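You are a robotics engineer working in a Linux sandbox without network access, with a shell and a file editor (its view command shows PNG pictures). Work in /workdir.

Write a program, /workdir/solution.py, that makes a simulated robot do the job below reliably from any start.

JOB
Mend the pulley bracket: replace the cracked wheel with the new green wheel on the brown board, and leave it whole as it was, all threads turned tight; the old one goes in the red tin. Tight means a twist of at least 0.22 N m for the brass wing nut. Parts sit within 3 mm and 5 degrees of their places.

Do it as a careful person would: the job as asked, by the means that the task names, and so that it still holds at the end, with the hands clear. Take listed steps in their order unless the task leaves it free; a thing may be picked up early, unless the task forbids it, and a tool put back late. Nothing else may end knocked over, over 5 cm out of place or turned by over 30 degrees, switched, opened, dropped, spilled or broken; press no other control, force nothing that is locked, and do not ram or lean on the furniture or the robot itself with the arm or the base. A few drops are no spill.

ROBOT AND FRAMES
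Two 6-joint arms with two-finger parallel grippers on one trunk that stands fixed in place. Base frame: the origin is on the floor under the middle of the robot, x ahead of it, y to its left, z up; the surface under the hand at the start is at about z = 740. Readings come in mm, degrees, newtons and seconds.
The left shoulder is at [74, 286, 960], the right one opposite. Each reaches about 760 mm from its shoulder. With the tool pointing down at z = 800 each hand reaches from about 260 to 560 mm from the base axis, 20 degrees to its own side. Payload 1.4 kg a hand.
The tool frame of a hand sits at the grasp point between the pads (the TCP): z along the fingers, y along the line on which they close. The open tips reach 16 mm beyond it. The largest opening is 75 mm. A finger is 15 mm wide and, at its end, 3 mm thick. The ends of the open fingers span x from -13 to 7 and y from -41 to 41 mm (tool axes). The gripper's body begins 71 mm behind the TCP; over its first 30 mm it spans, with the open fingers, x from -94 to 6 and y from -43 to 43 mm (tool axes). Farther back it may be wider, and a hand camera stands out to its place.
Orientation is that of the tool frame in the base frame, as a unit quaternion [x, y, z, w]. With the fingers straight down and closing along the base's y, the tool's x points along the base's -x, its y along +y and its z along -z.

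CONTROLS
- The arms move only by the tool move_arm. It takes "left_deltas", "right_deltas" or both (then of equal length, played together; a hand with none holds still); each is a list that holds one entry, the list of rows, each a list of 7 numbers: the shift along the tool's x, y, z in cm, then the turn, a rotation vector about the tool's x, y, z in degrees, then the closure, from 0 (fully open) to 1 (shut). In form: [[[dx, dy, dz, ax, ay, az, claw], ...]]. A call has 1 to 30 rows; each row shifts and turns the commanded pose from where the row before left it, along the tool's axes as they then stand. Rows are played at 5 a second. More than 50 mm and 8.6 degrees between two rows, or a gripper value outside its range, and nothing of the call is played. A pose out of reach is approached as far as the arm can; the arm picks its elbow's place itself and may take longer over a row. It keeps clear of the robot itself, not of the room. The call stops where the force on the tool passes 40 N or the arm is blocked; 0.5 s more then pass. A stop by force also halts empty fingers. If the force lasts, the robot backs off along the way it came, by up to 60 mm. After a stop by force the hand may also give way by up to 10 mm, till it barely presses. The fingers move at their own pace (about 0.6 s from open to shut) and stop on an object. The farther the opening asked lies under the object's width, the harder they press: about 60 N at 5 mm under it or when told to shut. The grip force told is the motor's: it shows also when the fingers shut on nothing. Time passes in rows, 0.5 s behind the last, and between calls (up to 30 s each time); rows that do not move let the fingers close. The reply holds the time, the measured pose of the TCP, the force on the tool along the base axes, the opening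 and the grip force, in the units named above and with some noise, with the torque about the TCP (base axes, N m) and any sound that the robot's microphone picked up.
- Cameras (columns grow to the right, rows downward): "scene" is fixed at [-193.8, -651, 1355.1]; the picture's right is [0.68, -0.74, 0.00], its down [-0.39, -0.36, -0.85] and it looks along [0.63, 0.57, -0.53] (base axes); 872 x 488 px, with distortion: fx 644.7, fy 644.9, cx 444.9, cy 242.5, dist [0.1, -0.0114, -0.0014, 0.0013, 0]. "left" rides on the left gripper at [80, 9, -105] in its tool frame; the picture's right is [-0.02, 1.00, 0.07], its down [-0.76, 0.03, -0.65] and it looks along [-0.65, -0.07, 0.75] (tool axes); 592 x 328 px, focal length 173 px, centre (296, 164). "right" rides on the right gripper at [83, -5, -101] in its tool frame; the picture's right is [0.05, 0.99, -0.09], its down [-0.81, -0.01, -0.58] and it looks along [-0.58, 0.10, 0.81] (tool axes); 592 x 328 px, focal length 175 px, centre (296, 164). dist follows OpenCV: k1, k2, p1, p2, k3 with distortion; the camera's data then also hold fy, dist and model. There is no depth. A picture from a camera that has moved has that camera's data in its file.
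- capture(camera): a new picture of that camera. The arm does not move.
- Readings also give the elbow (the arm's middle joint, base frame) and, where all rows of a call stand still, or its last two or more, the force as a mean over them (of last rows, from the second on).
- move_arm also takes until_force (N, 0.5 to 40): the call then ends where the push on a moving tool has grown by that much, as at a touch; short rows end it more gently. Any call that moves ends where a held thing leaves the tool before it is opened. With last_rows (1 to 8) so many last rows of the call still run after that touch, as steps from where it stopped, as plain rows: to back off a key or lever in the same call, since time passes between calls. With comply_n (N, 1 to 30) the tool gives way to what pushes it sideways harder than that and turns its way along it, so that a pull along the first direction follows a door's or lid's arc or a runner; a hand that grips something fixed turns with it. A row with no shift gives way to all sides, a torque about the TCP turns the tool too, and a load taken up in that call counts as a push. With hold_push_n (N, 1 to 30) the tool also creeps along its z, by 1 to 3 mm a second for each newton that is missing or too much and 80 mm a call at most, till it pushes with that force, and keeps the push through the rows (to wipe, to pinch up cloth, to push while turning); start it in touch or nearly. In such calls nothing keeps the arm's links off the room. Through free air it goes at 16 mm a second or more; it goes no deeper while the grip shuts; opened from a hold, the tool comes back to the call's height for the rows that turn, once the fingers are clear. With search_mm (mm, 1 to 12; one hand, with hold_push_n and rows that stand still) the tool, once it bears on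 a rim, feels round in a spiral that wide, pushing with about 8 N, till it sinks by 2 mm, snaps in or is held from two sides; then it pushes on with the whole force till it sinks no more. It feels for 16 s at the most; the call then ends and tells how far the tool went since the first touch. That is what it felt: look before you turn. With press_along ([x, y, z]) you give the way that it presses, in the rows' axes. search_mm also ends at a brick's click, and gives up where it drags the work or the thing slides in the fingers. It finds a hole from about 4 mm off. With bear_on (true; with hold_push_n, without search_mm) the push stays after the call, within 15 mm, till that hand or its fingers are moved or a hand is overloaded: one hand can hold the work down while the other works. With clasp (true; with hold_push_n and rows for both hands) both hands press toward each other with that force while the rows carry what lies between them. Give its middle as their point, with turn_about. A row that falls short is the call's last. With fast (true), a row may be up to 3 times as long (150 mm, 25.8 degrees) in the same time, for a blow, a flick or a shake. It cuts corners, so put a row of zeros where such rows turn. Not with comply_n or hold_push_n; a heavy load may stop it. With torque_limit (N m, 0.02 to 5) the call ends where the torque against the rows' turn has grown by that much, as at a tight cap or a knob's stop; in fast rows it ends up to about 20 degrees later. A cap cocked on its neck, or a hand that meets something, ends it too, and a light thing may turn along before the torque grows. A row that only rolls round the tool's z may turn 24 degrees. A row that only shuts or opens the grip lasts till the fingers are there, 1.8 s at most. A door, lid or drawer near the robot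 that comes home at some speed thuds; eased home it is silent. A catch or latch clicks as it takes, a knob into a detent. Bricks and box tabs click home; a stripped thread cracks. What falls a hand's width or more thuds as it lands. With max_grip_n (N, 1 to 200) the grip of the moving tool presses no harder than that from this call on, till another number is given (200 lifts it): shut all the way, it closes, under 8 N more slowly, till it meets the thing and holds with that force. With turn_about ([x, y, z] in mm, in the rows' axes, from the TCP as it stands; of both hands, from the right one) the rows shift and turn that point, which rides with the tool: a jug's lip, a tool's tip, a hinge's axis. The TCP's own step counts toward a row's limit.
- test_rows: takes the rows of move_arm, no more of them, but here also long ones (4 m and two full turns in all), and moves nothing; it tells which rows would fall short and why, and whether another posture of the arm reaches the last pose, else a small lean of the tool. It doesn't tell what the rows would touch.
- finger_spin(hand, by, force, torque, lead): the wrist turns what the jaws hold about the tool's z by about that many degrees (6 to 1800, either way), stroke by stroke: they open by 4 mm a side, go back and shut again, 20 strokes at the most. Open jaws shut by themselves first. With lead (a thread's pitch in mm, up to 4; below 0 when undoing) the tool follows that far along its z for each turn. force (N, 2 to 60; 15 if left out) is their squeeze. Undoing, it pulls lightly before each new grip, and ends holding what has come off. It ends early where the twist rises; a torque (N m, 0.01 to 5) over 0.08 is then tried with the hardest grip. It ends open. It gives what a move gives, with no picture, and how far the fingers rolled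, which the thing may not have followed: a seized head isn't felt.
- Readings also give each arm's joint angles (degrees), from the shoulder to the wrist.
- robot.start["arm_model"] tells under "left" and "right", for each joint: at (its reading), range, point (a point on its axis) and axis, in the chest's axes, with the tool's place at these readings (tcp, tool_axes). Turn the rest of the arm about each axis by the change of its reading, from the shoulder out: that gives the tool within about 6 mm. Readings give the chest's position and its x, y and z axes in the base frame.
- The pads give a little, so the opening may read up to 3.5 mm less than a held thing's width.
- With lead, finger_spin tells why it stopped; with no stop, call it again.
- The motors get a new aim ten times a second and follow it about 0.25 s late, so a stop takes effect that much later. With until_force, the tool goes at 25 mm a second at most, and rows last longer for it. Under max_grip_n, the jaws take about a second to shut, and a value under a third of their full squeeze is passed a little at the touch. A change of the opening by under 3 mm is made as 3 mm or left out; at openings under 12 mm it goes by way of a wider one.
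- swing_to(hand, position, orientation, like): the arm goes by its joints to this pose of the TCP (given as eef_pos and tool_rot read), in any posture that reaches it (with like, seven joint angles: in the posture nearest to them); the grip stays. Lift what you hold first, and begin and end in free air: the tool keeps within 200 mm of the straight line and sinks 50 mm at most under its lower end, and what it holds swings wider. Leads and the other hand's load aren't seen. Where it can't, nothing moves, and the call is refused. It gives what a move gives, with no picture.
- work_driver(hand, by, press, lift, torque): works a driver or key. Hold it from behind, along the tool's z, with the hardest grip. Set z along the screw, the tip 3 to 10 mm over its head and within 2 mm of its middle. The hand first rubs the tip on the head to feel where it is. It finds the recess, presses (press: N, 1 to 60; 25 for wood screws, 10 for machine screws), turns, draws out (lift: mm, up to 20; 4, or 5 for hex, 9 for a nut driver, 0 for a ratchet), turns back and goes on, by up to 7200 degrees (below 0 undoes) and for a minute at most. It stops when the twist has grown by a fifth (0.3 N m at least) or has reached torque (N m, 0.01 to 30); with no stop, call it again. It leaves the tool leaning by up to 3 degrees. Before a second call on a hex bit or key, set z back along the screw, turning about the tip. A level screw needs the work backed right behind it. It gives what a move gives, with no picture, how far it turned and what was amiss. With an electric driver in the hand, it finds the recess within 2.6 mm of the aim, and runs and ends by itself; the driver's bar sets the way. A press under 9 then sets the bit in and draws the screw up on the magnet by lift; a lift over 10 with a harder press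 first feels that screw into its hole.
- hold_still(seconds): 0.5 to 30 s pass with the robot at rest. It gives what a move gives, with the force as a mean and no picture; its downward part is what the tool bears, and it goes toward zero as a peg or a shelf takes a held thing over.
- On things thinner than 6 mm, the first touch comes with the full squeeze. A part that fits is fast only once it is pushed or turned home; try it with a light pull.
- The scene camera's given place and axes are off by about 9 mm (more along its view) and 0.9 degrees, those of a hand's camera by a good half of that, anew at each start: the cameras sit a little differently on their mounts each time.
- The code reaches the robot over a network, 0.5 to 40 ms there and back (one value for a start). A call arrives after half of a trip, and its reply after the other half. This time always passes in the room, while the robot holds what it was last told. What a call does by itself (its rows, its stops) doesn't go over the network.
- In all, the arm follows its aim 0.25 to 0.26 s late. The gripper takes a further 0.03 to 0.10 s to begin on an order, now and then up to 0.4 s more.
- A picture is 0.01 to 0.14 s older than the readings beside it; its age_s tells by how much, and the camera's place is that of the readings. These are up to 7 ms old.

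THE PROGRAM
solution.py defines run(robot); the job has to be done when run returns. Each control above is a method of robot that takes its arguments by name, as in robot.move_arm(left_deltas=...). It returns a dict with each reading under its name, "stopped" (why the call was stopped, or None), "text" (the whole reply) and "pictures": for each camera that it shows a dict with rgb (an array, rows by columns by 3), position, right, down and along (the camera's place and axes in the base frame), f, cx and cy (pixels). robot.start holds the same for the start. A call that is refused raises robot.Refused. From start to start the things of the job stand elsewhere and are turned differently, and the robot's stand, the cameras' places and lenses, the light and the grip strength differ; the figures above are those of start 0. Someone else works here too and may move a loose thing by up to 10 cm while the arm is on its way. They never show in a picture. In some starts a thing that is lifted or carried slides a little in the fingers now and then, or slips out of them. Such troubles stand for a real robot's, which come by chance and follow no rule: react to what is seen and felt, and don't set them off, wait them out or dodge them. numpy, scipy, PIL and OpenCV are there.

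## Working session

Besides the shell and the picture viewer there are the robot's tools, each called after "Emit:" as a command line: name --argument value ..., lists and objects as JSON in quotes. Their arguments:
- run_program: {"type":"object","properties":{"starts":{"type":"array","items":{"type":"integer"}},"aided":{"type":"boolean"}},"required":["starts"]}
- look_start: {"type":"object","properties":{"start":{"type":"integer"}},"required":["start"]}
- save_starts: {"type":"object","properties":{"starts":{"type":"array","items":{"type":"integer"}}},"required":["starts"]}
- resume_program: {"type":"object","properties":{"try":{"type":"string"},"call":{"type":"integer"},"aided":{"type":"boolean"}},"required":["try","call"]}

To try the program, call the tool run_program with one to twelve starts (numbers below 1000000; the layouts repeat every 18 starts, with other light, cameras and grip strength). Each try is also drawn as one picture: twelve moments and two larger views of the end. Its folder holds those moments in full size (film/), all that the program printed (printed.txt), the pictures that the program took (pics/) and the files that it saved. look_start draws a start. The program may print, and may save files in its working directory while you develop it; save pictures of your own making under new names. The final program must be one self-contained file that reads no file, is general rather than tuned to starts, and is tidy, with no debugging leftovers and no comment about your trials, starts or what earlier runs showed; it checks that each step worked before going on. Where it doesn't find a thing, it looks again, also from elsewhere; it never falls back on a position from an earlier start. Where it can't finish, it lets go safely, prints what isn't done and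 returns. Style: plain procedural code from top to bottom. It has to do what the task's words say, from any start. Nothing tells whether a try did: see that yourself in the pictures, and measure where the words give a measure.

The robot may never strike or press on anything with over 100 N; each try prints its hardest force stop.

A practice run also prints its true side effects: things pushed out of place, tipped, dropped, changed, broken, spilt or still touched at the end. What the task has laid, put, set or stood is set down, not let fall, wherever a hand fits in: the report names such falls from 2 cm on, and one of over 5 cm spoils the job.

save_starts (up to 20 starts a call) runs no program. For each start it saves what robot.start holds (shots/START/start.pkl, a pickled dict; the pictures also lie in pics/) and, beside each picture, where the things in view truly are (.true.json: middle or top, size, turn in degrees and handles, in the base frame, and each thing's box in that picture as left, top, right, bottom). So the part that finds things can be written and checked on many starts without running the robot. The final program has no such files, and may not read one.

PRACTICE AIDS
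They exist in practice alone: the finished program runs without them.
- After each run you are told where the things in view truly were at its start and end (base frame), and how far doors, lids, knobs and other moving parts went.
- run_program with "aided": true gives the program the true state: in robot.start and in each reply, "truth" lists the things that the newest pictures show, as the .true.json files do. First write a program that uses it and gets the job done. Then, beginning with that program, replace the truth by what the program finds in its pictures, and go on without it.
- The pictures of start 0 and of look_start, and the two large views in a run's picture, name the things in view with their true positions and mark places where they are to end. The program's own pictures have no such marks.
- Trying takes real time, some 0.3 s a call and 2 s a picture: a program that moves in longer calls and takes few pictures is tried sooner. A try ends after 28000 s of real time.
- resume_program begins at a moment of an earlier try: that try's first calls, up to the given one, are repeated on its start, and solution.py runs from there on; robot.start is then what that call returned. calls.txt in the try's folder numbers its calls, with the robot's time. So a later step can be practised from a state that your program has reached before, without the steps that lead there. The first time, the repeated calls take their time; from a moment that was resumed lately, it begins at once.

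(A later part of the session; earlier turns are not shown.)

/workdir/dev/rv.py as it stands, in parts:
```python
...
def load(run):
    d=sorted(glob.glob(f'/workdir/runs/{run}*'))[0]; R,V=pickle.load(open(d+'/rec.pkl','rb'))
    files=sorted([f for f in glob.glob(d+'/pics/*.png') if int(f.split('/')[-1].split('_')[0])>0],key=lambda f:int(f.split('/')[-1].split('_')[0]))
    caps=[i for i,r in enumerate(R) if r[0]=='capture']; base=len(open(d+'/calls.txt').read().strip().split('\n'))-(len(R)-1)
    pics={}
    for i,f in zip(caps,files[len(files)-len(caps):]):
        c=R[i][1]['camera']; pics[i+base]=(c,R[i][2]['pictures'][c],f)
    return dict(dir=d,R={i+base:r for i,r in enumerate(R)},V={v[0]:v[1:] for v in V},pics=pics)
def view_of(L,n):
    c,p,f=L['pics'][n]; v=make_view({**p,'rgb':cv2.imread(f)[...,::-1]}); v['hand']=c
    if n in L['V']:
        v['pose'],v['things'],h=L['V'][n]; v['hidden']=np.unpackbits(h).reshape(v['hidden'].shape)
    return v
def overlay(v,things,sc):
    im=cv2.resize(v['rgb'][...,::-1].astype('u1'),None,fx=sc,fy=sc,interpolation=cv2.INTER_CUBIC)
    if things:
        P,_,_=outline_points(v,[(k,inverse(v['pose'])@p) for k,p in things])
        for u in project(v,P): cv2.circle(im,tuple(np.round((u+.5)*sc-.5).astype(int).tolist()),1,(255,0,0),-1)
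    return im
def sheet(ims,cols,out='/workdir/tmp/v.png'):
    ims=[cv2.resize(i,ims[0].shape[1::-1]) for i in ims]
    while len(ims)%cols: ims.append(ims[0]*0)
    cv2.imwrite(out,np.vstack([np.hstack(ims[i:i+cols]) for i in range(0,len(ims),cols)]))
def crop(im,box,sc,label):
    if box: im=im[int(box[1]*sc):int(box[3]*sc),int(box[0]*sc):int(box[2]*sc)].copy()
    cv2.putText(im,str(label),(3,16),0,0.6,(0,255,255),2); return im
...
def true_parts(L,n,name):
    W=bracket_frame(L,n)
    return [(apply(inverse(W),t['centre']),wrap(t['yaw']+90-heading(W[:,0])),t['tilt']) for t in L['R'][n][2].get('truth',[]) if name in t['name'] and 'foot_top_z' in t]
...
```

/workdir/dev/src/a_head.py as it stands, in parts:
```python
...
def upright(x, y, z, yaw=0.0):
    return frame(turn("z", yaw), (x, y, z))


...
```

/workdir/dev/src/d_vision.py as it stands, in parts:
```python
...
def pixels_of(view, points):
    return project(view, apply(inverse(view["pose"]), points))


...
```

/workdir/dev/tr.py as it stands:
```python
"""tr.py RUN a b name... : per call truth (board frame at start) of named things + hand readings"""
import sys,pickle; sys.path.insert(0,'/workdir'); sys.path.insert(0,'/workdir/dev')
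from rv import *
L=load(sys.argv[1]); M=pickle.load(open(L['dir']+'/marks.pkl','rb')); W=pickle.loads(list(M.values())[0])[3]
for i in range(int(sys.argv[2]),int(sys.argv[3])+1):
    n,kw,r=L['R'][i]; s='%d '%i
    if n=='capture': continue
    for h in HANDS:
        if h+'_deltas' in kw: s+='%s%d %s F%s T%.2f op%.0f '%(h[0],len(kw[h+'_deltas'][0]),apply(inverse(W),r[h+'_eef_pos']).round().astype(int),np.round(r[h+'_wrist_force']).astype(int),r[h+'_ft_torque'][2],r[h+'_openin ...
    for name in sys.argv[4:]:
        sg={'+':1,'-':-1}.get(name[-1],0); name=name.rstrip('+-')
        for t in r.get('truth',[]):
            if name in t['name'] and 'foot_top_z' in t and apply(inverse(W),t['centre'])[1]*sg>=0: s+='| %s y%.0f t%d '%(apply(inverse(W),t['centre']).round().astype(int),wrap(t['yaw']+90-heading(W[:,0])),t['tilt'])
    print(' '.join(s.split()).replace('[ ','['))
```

```bash
cd /workdir && for s in 13 30 22 16; do echo "--- $s";  dev/lg 017_start$s 160 | awk '/===== put the cracked/{p=1} /===== fit the new/{p=0} p' | grep -v ' push \| look ' | head -22; done; dev/lg 017_start1 160 | sed -n '/===== pull the right cap/,/===== pull the left cap/p' | grep -v ' pull ' | head -40
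```

```text
--- 13
[195 325s] ===== put the cracked wheel in the tin
[205 337s] grip cracked wheel 51.10 0.25 [-0.3 -32.7 6] y0 t0 err [-0.4 0.5 -2] 0 T0 [0.5 -0.2 -10.8]
[207 342s] see tin 0.48 134 [-28 321.4 0] y13 t0 err [1.3 -1.2 0] -1 T0
[209 344s] spot tin [1.6 1.6 3.3 3.3] 0.65 111 [-27.3 320.8 0] y12 t0 err [2 -1.8 0] -2 T0
[211 347s] see tin 0.53 149 [-27.5 320.9 0] y13 t0 err [1.8 -1.7 0] -2 T0
[213 349s] spot tin [1.9 1.9 3.3 3.3] 0.60 102 [-26.4 321 0] y12 t0 err [2.9 -1.6 0] -2 T0
[215 350s] spot tin [3.6 3.6 3.8 3.8 5.2 5.2 5.1 5] 0.00 0 
[217 353s] spot tin [2.1 2.1 3.5 3.5] 0.53 120 [-26.7 322.7 0] y14 t0 err [2.5 0.1 0] 0 T0
[219 354s] spot tin [1.5 1.4 3 3] 0.72 113 [-28.1 321.2 0] y12 t0 err [1.2 -1.4 0] -3 T0
[221 358s] see tin 0.47 129 [-27.8 320.5 0] y12 t0 err [1.5 -2.1 0] -2 T0
[223 360s] spot tin [1.9 1.9 3.3 3.3] 0.64 109 [-26.3 321.9 0] y13 t0 err [3 -0.7 0] -1 T0
[225 362s] see tin 0.52 148 [-27 322.1 0] y14 t0 err [2.3 -0.5 0] 0 T0
[227 364s] spot tin [1.7 1.7 3.5 3.5] 0.58 99 [-26.5 321.2 0] y12 t0 err [2.8 -1.4 0] -3 T0
[229 366s] spot tin [4.4 4.4 4.6 4.6 5.1 5.1 5 5] 0.00 0 
[231 368s] spot tin [2.6 2.6 5 5.1] 0.00 0 
[233 370s] spot tin [1.4 1.4 3 3] 0.83 133 [-29.4 321.7 0] y14 t0 err [-0.1 -0.9 0] -1 T0
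[233 370s] !!TROUBLE the tin was not reached
[235 373s] lay cracked wheel [-117.8 59 13.8] y2 t1 err [-0.6 0 -1.2] 0 T1
[244 380s] see cracked wheel 0.87 149 [-113.7 55.9 0] y1 t0 err [-0.1 -0.7 0] 0 T0
[249 387s] see cracked wheel 0.94 166 [-113.9 55.9 0] y1 t0 err [-0.3 -0.7 0] 0 T0
[251 389s] see cracked wheel 0.91 163 [-113.9 55.9 0] y2 t0 err [-0.2 -0.7 0] 0 T0
[254 391s] grip cracked wheel 51.10 0.90 [-113.4 56.4 0] y3 t0 err [0.3 -0.2 0] 0 T0 [-0.1 0 -10.4]
--- 30
[199 303s] ===== put the cracked wheel in the tin
[210 315s] grip cracked wheel 50.60 0.53 [-1 -31.5 6] y0 t0 err [-1.1 1 -1] 0 T0 [-1 1.2 -10]
[212 320s] see tin 0.56 160 [-45.8 333.6 0] y-17 t0 err [0.9 0 0] -1 T0
[214 322s] lay cracked wheel [-46.2 334.5 15.1] y66 t0 err [-0.4 -0.2 -1.9] 0 T0
[222 329s] see cracked wheel 0.51 71 [-43.6 336.2 1] y64 t0 err [2.2 1.5 -3] 0 T0
[222 329s] !!TROUBLE the cracked wheel is not seen where it was set down
[226 334s] spot cracked wheel [10.5 0.9 40.6 67.9] 0.77 77 [-42.7 335.3 0] y-21 t0 err [3.1 0.6 -4] 0 T0
[229 337s] see cracked wheel 0.59 83 [-41.4 335 0] y-22 t0 err [4.4 0.3 -4] 0 T0
[232 339s] see cracked wheel 0.46 71 [-41.9 335.8 0] y-18 t0 err [3 -0.9 -4] 0 T0
[235 342s] spot cracked wheel [10.6 0.7 41 67.8] 0.76 76 [-42 336.5 0] y9 t0 err [2.9 -0.2 -4] 0 T0
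[237 344s] see cracked wheel 0.59 83 [-40.8 336.4 0] y5 t0 err [4.1 -0.3 -4] 0 T0
[240 346s] see cracked wheel 0.35 53 [-40.2 336.5 0] y9 t0 err [4.7 -1.2 -4] 0 T0
[243 349s] spot cracked wheel [19 0.5 41.4 68] 0.75 75 [-41.1 338 0] y-2 t0 err [3.8 0.3 -4] 0 T0
[245 352s] see cracked wheel 0.62 87 [-40 338.1 0] y1 t0 err [4.9 0.4 -4] 0 T0
[248 354s] see cracked wheel 0.50 77 [-38.4 338.4 0] y2 t0 err [5.6 -0.4 -4] 0 T0
[251 357s] spot cracked wheel [10.4 0.7 41.2 67.8] 0.71 71 [-41.2 338.7 0] y-1 t0 err [2.8 -0.1 -4] 0 T0
[253 359s] see cracked wheel 0.58 81 [-39.7 338.5 0] y2 t0 err [4.3 -0.3 -4] 0 T0
[256 361s] see cracked wheel 0.41 63 [-40.2 337.7 0] y-1 t0 err [3.8 -1.1 -4] 0 T0
[259 364s] spot cracked wheel [0.7 58.8 41.3 68.4] 0.76 75 [-40.8 339.3 0] y-2 t0 err [3.2 0.5 -4] 0 T0
[261 367s] see cracked wheel 0.58 83 [-39.6 339.2 0] y-3 t0 err [4.4 0.4 -4] 0 T0
[263 368s] see cracked wheel 0.50 79 [-38.3 338.9 0] y-6 t0 err [5.7 0.1 -4] 0 T0
[264 370s] !!TROUBLE the cracked wheel could not be reached
--- 22
[202 308s] ===== put the cracked wheel in the tin
[210 318s] grip cracked wheel 50.20 0.87 [0.2 -32.7 6] y0 t0 err [0.8 -0.7 0] 0 T0 [-0.2 0.3 -12.2]
[212 324s] see tin 0.58 169 [-32.3 357.9 0] y21 t0 err [1 -0.2 0] 0 T0
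[214 325s] lay cracked wheel [-33 357.2 16.1] y15 t0 err [1.3 -0.9 0.1] 0 T0
[222 333s] see cracked wheel 0.33 45 [-33 358.5 1] y15 t0 err [0.3 1.4 -3] 0 T0
[222 333s] !!TROUBLE the cracked wheel is not seen where it was set down
[226 338s] spot cracked wheel [7.3 3.2 5.4 1] 0.91 83 [-29.3 357.4 0] y-3 t0 err [4 0.3 -4] 0 T0
[229 341s] see cracked wheel 0.63 86 [-29.1 356.6 0] y-8 t0 err [4.2 -0.5 -4] 0 T0
[231 342s] see cracked wheel 0.59 83 [-28.1 356.5 0] y-3 t0 err [5.2 -0.6 -4] 0 T0
[234 345s] grip cracked wheel 49.50 0.65 [-28 357 0] y-4 t0 err [5.3 -0.1 -4] 0 T0 [0 -0.3 -11.3]
[236 346s] see tin 0.69 197 [-32.5 358.6 0] y21 t0 err [0.8 0.5 0] 0 T0
[238 348s] lay cracked wheel [-32.7 358 15.6] y-29 t0 err [4.6 -2.2 -3.4] 0 T0
[247 355s] see cracked wheel 0.60 84 [-33.8 359.6 1] y-31 t0 err [4.5 -1.5 -3] 0 T0
[248 358s] CHECKPOINT 248
--- 16
[201 300s] ===== put the cracked wheel in the tin
[209 310s] grip cracked wheel 49.70 0.89 [0.7 -33.5 6] y0 t0 err [2 -1.5 0] 0 T0 [1.2 -1 -9]
[211 316s] see tin 0.78 254 [-14.4 350.4 0] y91 t0 err [1.2 -1 0] 0 T0
[213 317s] lay cracked wheel [-14 351 14.5] y45 t0 err [2.7 -0.5 -0.5] 0 T1
[221 324s] see cracked wheel 0.27 43 [-13 351 1] y44 t0 err [0.5 -1.4 -3] 0 T0
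[221 324s] !!TROUBLE the cracked wheel is not seen where it was set down
[225 330s] spot cracked wheel [26 1.5 48.3 100.2] 0.79 78 [-9.8 353.5 0] y-1 t0 err [3.7 1.1 -4] 0 T0
[228 333s] see cracked wheel 0.47 77 [-9.6 352.1 0] y-4 t0 err [3.8 -0.3 -4] 0 T0
[231 336s] spot cracked wheel [31 1.3 47.8 100.9] 0.70 67 [-9.3 353.3 0] y7 t0 err [4.2 0.9 -4] 0 T0
[233 338s] see cracked wheel 0.50 83 [-9.9 352.1 0] y9 t0 err [3.6 -0.3 -4] 0 T0
[236 341s] spot cracked wheel [17.6 1.3 47.4 99.6] 0.70 68 [-9.1 353.1 0] y7 t0 err [4.4 0.7 -4] 0 T0
[238 344s] see cracked wheel 0.48 78 [-9.6 352.2 0] y11 t0 err [3.9 -0.2 -4] 0 T0
[241 346s] spot cracked wheel [28.5 1.1 47.6 100.2] 0.75 74 [-9.3 353.4 0] y-13 t0 err [4.2 1 -4] 0 T0
[243 349s] see cracked wheel 0.48 77 [-9.5 352.3 0] y-14 t0 err [4 -0.1 -4] 0 T0
[246 352s] spot cracked wheel [22.9 1.2 48 101.7] 0.69 67 [-9.2 353.3 0] y5 t0 err [4.3 0.9 -4] 0 T0
[248 355s] see cracked wheel 0.46 75 [-9.7 352.4 0] y3 t0 err [3.8 0 -4] 0 T0
[249 356s] !!TROUBLE the cracked wheel could not be reached
[253 360s] spot cracked wheel [8.7 1.4 44.5 92.1] 0.74 72 [-9.2 353.4 0] y-53 t0 err [4.3 1 -4] 0 T0
[256 364s] see cracked wheel 0.51 83 [-9.9 352.2 0] y-56 t0 err [3.6 -0.2 -4] 0 T0
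[259 366s] spot cracked wheel [7.2 1 46.3 99.2] 0.74 71 [-8.9 353 0] y-3 t0 err [4.6 0.6 -4] 0 T0
[261 369s] see cracked wheel 0.40 63 [-8.4 352.3 0] y-5 t0 err [5.1 -0.1 -4] 0 T0
[264 372s] spot cracked wheel [1.1 1.2 47.9 101] 0.73 72 [-9.2 353.3 0] y-2 t0 err [4.3 0.9 -4] 0 T0
[18 21s] look right 0.97 1182 [-0.13 -1.41 0.88 -0.18 0.01 -0.08]
[21 23s] look right 0.97 1218 [0.19 -0.99 0.51 -0.08 -0.06 -0.08]
[23 27s] look left 0.93 1131 [-5.49 2.17 -4.25 0.47 0.85 -0.63]
[25 29s] look left 0.92 1195 [-0.66 -0.45 0.01 0.13 0.2 -0.02]
[27 30s] push l 40.5>42.1 F0.6
[28 31s] push l 38.5>40.3 F1.7
[29 32s] push l 36.5>39.5 F3.5
[36 42s] >> stopped in row 4 (left hand): the arm was blocked (hand on something outside); the commanded pose is now the measured one
[36 42s] hold 42 at [8.6 -22.9 38.3] dq [0 0 0] F [1.4 -0.7 5.1] 0.03 op 0.00
[36 42s] !!TROUBLE the bracket is not held down
[38 45s] >> left hand out of reach, approached as far as the arm can: row 1 (row 1: the arm is stretched; short by 7.0 mm and 2.0 degrees)
[38 45s] !!TROUBLE a move was cut short
[40 45s] look right 0.96 1129 [0.06 0.2 -0.84 -0.03 0.18 0.06]
[42 47s] look right 0.97 1217 [-0.02 -0.28 0.21 0.02 -0.1 -0.01]
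[45 49s] look left 0.92 1126 [0.58 1.09 -1.9 0.02 0.06 0.12]
[47 50s] look left 0.88 1141 [0.75 0.52 1.56 -0.09 -0.14 0.16]
[48 52s] push l 40.5>40.0 F-0.1
[49 52s] push l 38.5>39.9 F0.7
[50 53s] push l 36.5>40.3 F2.3
[55 60s] hold 30 at [-5.5 -11.1 28.1] dq [18.4 0 -0.5] F [2.8 -4.6 21.5] -0.03 op 0.00
[57 62s] look right 0.95 900 [-0.22 0.3 0.12 -0.04 0.05 -0.04]
[57 62s] grip right cap 14.00 0.85 [0.3 -154.9 55.5] y0 t0 err [1.3 0.3 -1] 0 T0 [0.8 0 -11.2]
[62 66s] >> heard: pop
[66 75s] look right 0.98 1196 [-0.02 1.65 0.83 0.05 -0.07 0.21]
[66 75s] lay right cap [-118.6 -193.6 14.5] y5 t0 err [1.5 -0.2 0] 0 T1
[68 77s] push r 14.2>13.2 F0.6
[69 78s] push r 12.2>11.2 F4.8
[73 81s] look right 0.98 1218 [-0.18 -0.73 -0.46 0.04 0.06 -0.07]
[73 81s] see right cap 1.00 33 [-119.6 -195.4 0] y6 t0 err [0.3 -1.1 -0.5] 0 T0
[73 81s] CHECKPOINT 73
```

```bash
cd /workdir && dev/lg 017_start20 160 | awk '/===== put the cracked/{p=1} /===== fit the new/{p=0} p' | head -22; dev/lg 017_start25 160 | awk '/===== undo the right/{p=1} /===== undo the left/{p=0} p' | tail -17;  dev/lg 017_start25 160 | awk '/===== put the cracked/{p=1} /===== fit the new/{p=0} p' | head -22
```

```text
[194 297s] ===== put the cracked wheel in the tin
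[197 303s] look left 0.90 887 [-0.56 1.35 -1.6 0.34 0.02 -0.19]
[199 304s] look left 0.86 836 [-0.29 0.57 -0.82 0.01 -0.02 0.03]
[203 308s] look left 0.87 855 [0.48 0.48 0.18 -0.12 0.04 0.2]
[203 308s] grip cracked wheel 51.10 0.89 [0 -33 6] y0 t0 err [0.2 -1 0] 0 T0 [0.1 -0.1 -12]
[205 313s] look left 0.96 469 [2.34 -3.48 3.7 -0.83 -0.28 0.07]
[205 313s] see tin 0.53 141 [-28 357.5 0] y34 t0 err [1.2 1.1 0] 1 T0
[207 316s] look left 0.95 568 [0.05 1.23 -0.53 -0.01 0.07 0.02]
[207 316s] spot tin [2.2 2.2 3.3 3.3] 0.56 80 [-26 356.6 0] y31 t0 err [3.2 0.2 0] -3 T0
[209 317s] look left 0.95 829 [-0.04 0.42 -0.55 0.06 0.06 0.2]
[209 317s] spot tin [2.8 3.1 3.1 3.1 3.4 2.5 1.7 1.7] 0.69 38 [-15.2 352.7 0] y122 t0 err [14 -3.7 0] 89 T0
[211 320s] look left 0.97 299 [-0.22 -1.12 0.99 -0.01 0.03 -0.3]
[211 320s] see tin 0.43 108 [-15.3 352.8 0] y122 t0 err [13.9 -3.6 0] 89 T0
[213 322s] look left 0.97 573 [0.77 1.39 -0.88 0.03 -0.04 0.25]
[213 322s] spot tin [2.2 2.2 3.5 3.5] 0.58 84 [-26.2 356.3 0] y31 t0 err [3 -0.1 0] -3 T0
[215 324s] look left 0.92 624 [-0.03 -0.88 1.13 -0.03 -0.07 0]
[215 324s] spot tin [2.2 2.2 4.7 5.7] 0.94 105 [-29.7 355.8 0] y33 t0 err [-0.5 -0.6 0] -1 T0
[217 327s] look left 0.96 468 [-0.76 -1.37 -0.08 0.04 -0.09 -0.29]
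[217 327s] see tin 0.58 157 [-29.6 356.6 0] y33 t0 err [-0.4 0.3 0] 0 T0
[219 328s] look left 0.96 439 [0.2 -0.14 0.18 -0.01 -0.03 0.02]
[219 328s] lay cracked wheel [-29 356.9 16.7] y16 t0 err [0.2 -0.6 5.7] 0 T0
[221 330s] push l 16.0>20.4 F5.6
[96 108s] look right 0.89 1093 [0.06 -0.68 -0.6 -0.09 -0.14 0.27]
[98 110s] look right 0.88 631 [-0.41 -0.18 0.76 0.13 0.22 -0.04]
[99 110s] look right 0.89 637 [-0.3 -0.34 0.27 0.06 0.08 0.05]
[99 110s] nut 0.82 [0 -155 30.6] y-1 t0 err [1 0.2 -0.4] -1 T0 31.50 0.00
[113 172s] look right 0.86 850 [-0.37 1.21 0.01 -0.04 -0.08 0.17]
[113 172s] nut 0.86 [-0.1 -154.9 38.7] y114 t0 err [0.9 -0.7 -0.3] -1 T0 39.00 104.31
[115 174s] look right 0.89 1098 [0.27 -0.33 0.33 0.13 -0.22 -0.04]
[118 176s] look right 0.88 1062 [-0.18 0.13 -0.36 -0.02 -0.05 0.02]
[118 176s] grip right nut 15.00 0.76 [0 -154.9 39] y114 t0 err [1 -0.7 0] 0 T0 [1 0.3 -8.3]
[119 177s] push r 52.0>50.2 F-1.0
[120 178s] push r 55.0>53.0 F-2.0
[123 182s] look right 0.96 997 [-0.67 -1.24 0.29 -0.25 -0.09 -0.13]
[123 182s] lay right nut [-122.7 -134.8 14.2] y116 t0 err [-0.7 -1 6.2] 2 T1
[125 184s] push r 11.3>13.0 F7.3
[129 188s] look right 0.97 941 [-1 0.64 -0.04 -0.07 0.09 0.19]
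[129 188s] see right nut 0.77 36 [-121.3 -134.2 0] y114 t0 err [0.6 -0.4 0] 1 T0
[129 188s] CHECKPOINT 129
[196 303s] ===== put the cracked wheel in the tin
[199 309s] look left 0.93 937 [-7.73 -0.45 0.14 0.28 0.14 -0.32]
[203 313s] look left 0.93 986 [1.01 0.5 0.15 0 -0.01 0.01]
[206 315s] look left 0.93 975 [-0.03 0.96 -0.36 0.06 -0.1 0.06]
[206 315s] grip cracked wheel 49.50 0.96 [-0.1 -33.1 6] y-1 t0 err [0.7 -1 0] 0 T0 [-0.1 0.1 -11.2]
[208 321s] look left 0.98 505 [5.86 -1.05 -0.59 -0.28 -0.1 0.21]
[208 321s] see tin 0.78 195 [-18.5 360.6 0] y92 t0 err [1.5 0.1 0] 0 T0
[210 322s] look left 0.99 393 [-0.01 0 0.5 -0.05 0 0.01]
[210 322s] lay cracked wheel [-18 360.6 14] y43 t0 err [1 0.1 3] 0 T3
[212 325s] push l 15.2>18.1 F-0.9
[213 325s] push l 13.2>16.7 F4.1
[217 328s] look left 0.98 466 [-0.3 0.74 -0.96 0.02 0 0]
[217 328s] see cracked wheel 0.81 108 [-15.1 359.4 1] y42 t0 err [2.9 -1.2 -3] 0 T0
[218 331s] CHECKPOINT 218
```

```bash
cd /workdir && cat > dev/mv.py <<'E'
"""mv.py RUNGLOB : list jumps of things that no hand was near, and slides in the hand"""
import sys,glob,pickle,numpy as np
for d in sorted(glob.glob('/workdir/runs/'+sys.argv[1]+'*')):
    R,_=pickle.load(open(d+'/rec.pkl','rb')); last={}; closed=[]
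    for i,(n,kw,r) in enumerate(R):
        if 'left_eef_pos' in r: closed.append((i,[np.array(r[h+'_eef_pos']) for h in('left','right') if r[h+'_grip_force']>5]))
        T=[t for t in r.get('truth',[]) if 'foot_top_z' in t]
        for nm in set(t['name'] for t in T):
            C=[np.array(t['centre']) for t in T if t['name']==nm]; known=last.setdefault(nm,[])
            for c in C:
                k=min(known,key=lambda k:np.linalg.norm(k[1]-c),default=None)
                if k is not None and np.linalg.norm(k[1]-c)<7: k[0]=i; k[1]=c; continue
                near=any(np.linalg.norm(p-c)<(160 if 'bar' in nm else 40) for j,ps in closed[-12:] for p in ps)
                if i>0 and not near and k is not None: print(d.split('/')[-1],i,r.get('time_s'),nm,c,'nearest old',k[1],k[0])
                known.append([i,c])
E
python3 dev/mv.py 01[67] | grep -v '017_start25 4[3-9]\|017_start25 5\|017_start6 [56]' | head -30
```

```text
016_start8 289 379.9 brass wing nut [384. -16. 764.] nearest old [345. -73. 764.] 288
016_start8 447 626.4 washing line bracket [457.  81. 797.] nearest old [459.  71. 789.] 446
016_start8 447 626.4 brass wing nut [465. -74. 797.] nearest old [466. -84. 795.] 446
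016_start8 447 626.4 green wheel [452. 181. 780.] nearest old [455. 170. 768.] 446
016_start8 447 626.4 green wheel [455. 115. 778.] nearest old [458. 104. 768.] 446
016_start8 447 626.4 green wheel [459.  49. 775.] nearest old [461.  39. 768.] 446
016_start8 447 626.4 green wheel [461. -17. 772.] nearest old [463. -28. 768.] 446
016_start8 463 647.1 brass wing nut [450. 236. 801.] nearest old [449. 236. 810.] 462
016_start8 463 647.1 green wheel [452. 180. 773.] nearest old [452. 181. 780.] 462
017_start1 281 399.4 brass wing nut [ 382. -175.  752.] nearest old [ 368. -262.  752.] 280
017_start6 369 480.9 brass wing nut [348.  97. 764.] nearest old [359.   9. 764.] 368
```

```bash
cd /workdir && cat > tmp/t3.py <<'E'
import sys; sys.path.insert(0,'/workdir/dev')
from rv import *
ims=[]
for run,n in [('017_start13',207),('017_start20',205),('017_start30',222),('017_start16',221)]:
    L=load(run); v=view_of(L,n)
    c,yaw,t=true_parts(L,n,'red tin')[0]; print(c,yaw,[t for t in L['R'][n][2]['truth'] if 'tin' in t['name']])
    P=upright(c[0],c[1],0,yaw-90)
    u=pixels_of(v,[c])[0].astype(int); b=[u[0]-100,max(u[1]-70,0),u[0]+100,max(u[1]-70,0)+130]
    ims.append(crop(overlay(v,[('tin',P)] if n<220 else None,4),b,4,run[9:]+':'+str(n)))
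sheet(ims,2)
E
python3 tmp/t3.py | head -1
```

```text
[-29.61 322.51  15.  ] 104.43082133472808 [{'name': 'red tin', 'top': [538.0, 250.0, 762.0], 'size': [100.0, 80.0], 'yaw': 2.0}, {'name': 'red tin', 'centre': [538.0, 250.0, 773.0], 'size': [110.0, 90.0, 30.0], 'yaw': 2.0, 'tilt': 0, 'foot_top_z': [758.0, 788.0]}]
```

View /workdir/tmp/v.png

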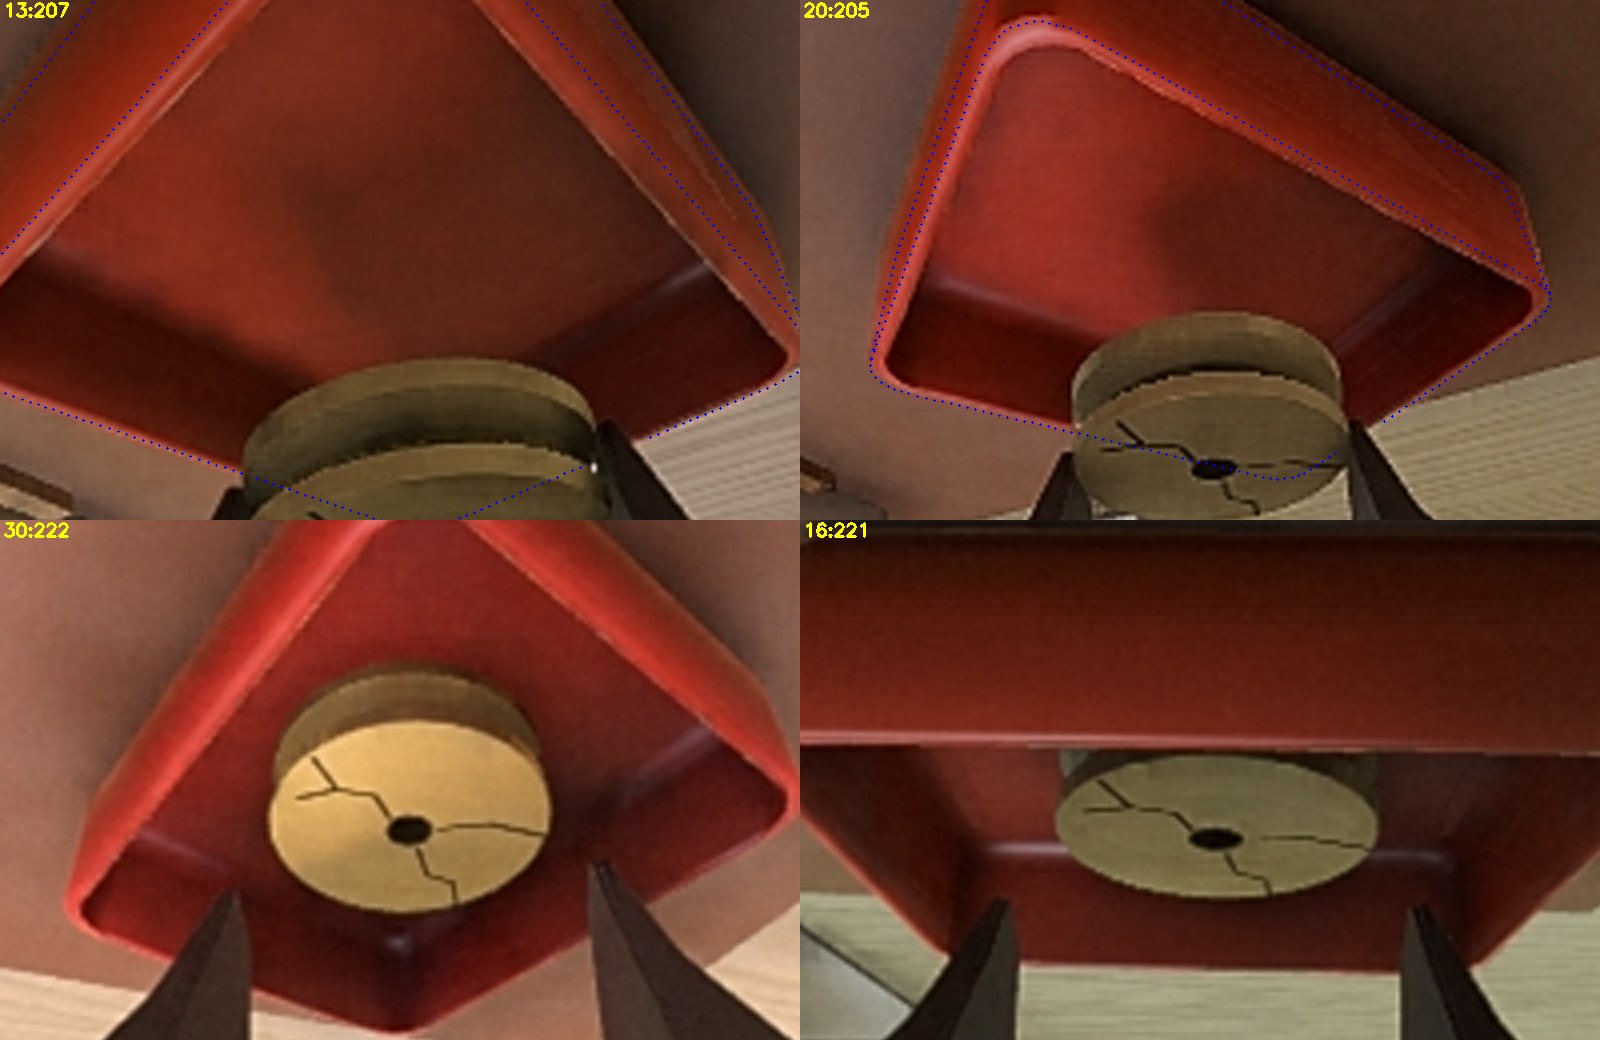

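```bash
cd /workdir && python3 dev/tr.py 017_start25 117 126 nut-; python3 dev/tr.py 017_start25 205 213 cracked;  python3 dev/tr.py 017_start20 202 219 cracked; python3 dev/tr.py 017_start1 277 284 nut- keeper; python3 dev/tr.py 017_start6 365 371 nut- keeper
```

```text
117 r2 [-5 -154 58] F[0 0 0] T0.02 op15 | [-1 -154 49] y114 t0
119 r1 [-5 -154 60] F[1 0 -2] T0.01 op15 | [-1 -154 51] y114 t0
120 r1 [-5 -155 63] F[1 0 -2] T-0.05 op16 | [-1 -154 49] y112 t0
121 r6 [-5 -154 103] F[0 0 -1] T0.01 op15 | [-1 -154 89] y112 t0
122 r10 [-128 -132 32] F[0 2 0] T-0.02 op15 | [-122 -134 18] y113 t1
124 r3 [-127 -132 23] F[-2 0 4] T0.03 op15 | [-122 -134 10] y113 t0
125 r1 [-127 -132 22] F[-3 -2 12] T-0.01 op15 | [-122 -134 10] y113 t0
126 r1 [-127 -132 22] F[-2 -1 11] T0.00 op15 | [-122 -134 10] y113 t0
205 l2 [0 -47 35] F[-2 2 0] T0.00 op50 | [-1 -32 14] y1 t0
207 l24 [-16 363 67] F[0 0 0] T0.01 op49 | [-14 361 43] y46 t3
209 l3 [-20 363 42] F[0 0 1] T0.01 op49 | [-19 361 19] y46 t3
211 l3 [-20 364 35] F[-1 0 9] T0.01 op49 | [-19 361 13] y46 t3
212 l1 [-20 364 35] F[-1 0 8] T0.00 op49 | [-18 361 13] y46 t2
213 l1 [-20 364 33] F[-2 0 13] T0.04 op49 | [-18 361 12] y46 t0
202 l2 [-3 -34 31] F[2 -2 2] T-0.02 op51 | [0 -32 14] y-1 t0
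204 l23 [-30 356 66] F[0 0 1] T-0.01 op51 | [-27 354 49] y16 t1
206 l7 [-71 311 135] F[-4 1 -2] T0.00 op51 | [-73 311 116] y33 t16
208 l5 [-152 309 134] F[3 1 0] T0.02 op51 | [-153 310 115] y34 t17
210 l11 [-21 349 62] F[1 1 0] T0.03 op51 | [-17 352 44] y64 t1
212 l7 [-70 310 134] F[3 0 -1] T0.03 op51 | [-72 311 115] y35 t16
214 l5 [9 309 136] F[-3 -1 -2] T0.02 op51 | [8 310 117] y34 t16
216 l8 [-34 358 62] F[1 -1 -1] T0.04 op51 | [-31 356 45] y16 t0
218 l3 [-32 359 36] F[-2 -1 1] T0.00 op51 | [-29 357 19] y16 t0
277 r1 [-5 -32 28] F[-4 -1 -1] T-0.01 op50 | [-120 -133 10] y94 t0 | [-67 1 4] y1 t0
278 r1 [-5 -32 27] F[1 1 6] T0.00 op50 | [-120 -133 10] y94 t0 | [-67 1 4] y1 t0
279 r2 [-4 -32 25] F[0 0 1] T-0.01 op61 | [-120 -133 10] y94 t0 | [-67 1 4] y1 t0
280 r14 [-82 -221 120] F[3 0 0] T0.01 op61 | [-120 -133 10] y94 t0 | [-67 1 4] y1 t0
281 l10 [-70 143 39] F[-1 0 0] T0.04 op36 r10 [-67 -134 46] F[0 0 1] T0.00 op36 | [-122 -45 10] y83 t0 | [-67 1 4] y1 t0
284 r1 [-67 -132 45] F[-1 -1 0] T0.00 op36 | [-121 -43 10] y83 t0 | [-67 1 4] y1 t0
365 l1 [-1 136 40] F[0 -2 3] T0.00 op22 r1 [1 -140 40] F[-1 -1 0] T-0.10 op22 | [-120 -136 10] y123 t0 | [-1 -1 28] y-1 t0
366 l2 [1 136 40] F[-1 0 1] T-0.01 op36 r2 [-1 -142 38] F[-4 -2 0] T-0.02 op36 | [-120 -136 10] y123 t0 | [-1 -1 28] y-1 t0
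367 l4 [2 135 103] F[1 0 -1] T0.01 op36 r4 [-2 -142 104] F[-3 -3 -1] T-0.02 op36 | [-120 -136 10] y123 t0 | [-1 -1 28] y-1 t0
368 l6 [-77 217 116] F[2 0 -1] T-0.01 op36 r6 [-83 -226 120] F[2 3 0] T0.03 op36 | [-120 -136 10] y123 t0 | [-1 -1 28] y-1 t0
369 r9 [-122 -147 48] F[0 0 0] T0.00 op26 | [-110 -48 10] y119 t0 | [-1 -1 28] y-1 t0
371 r4 [-124 -150 104] F[0 0 -1] T-0.05 op26 | [-109 -44 10] y119 t0 | [-1 -1 28] y-1 t0
```

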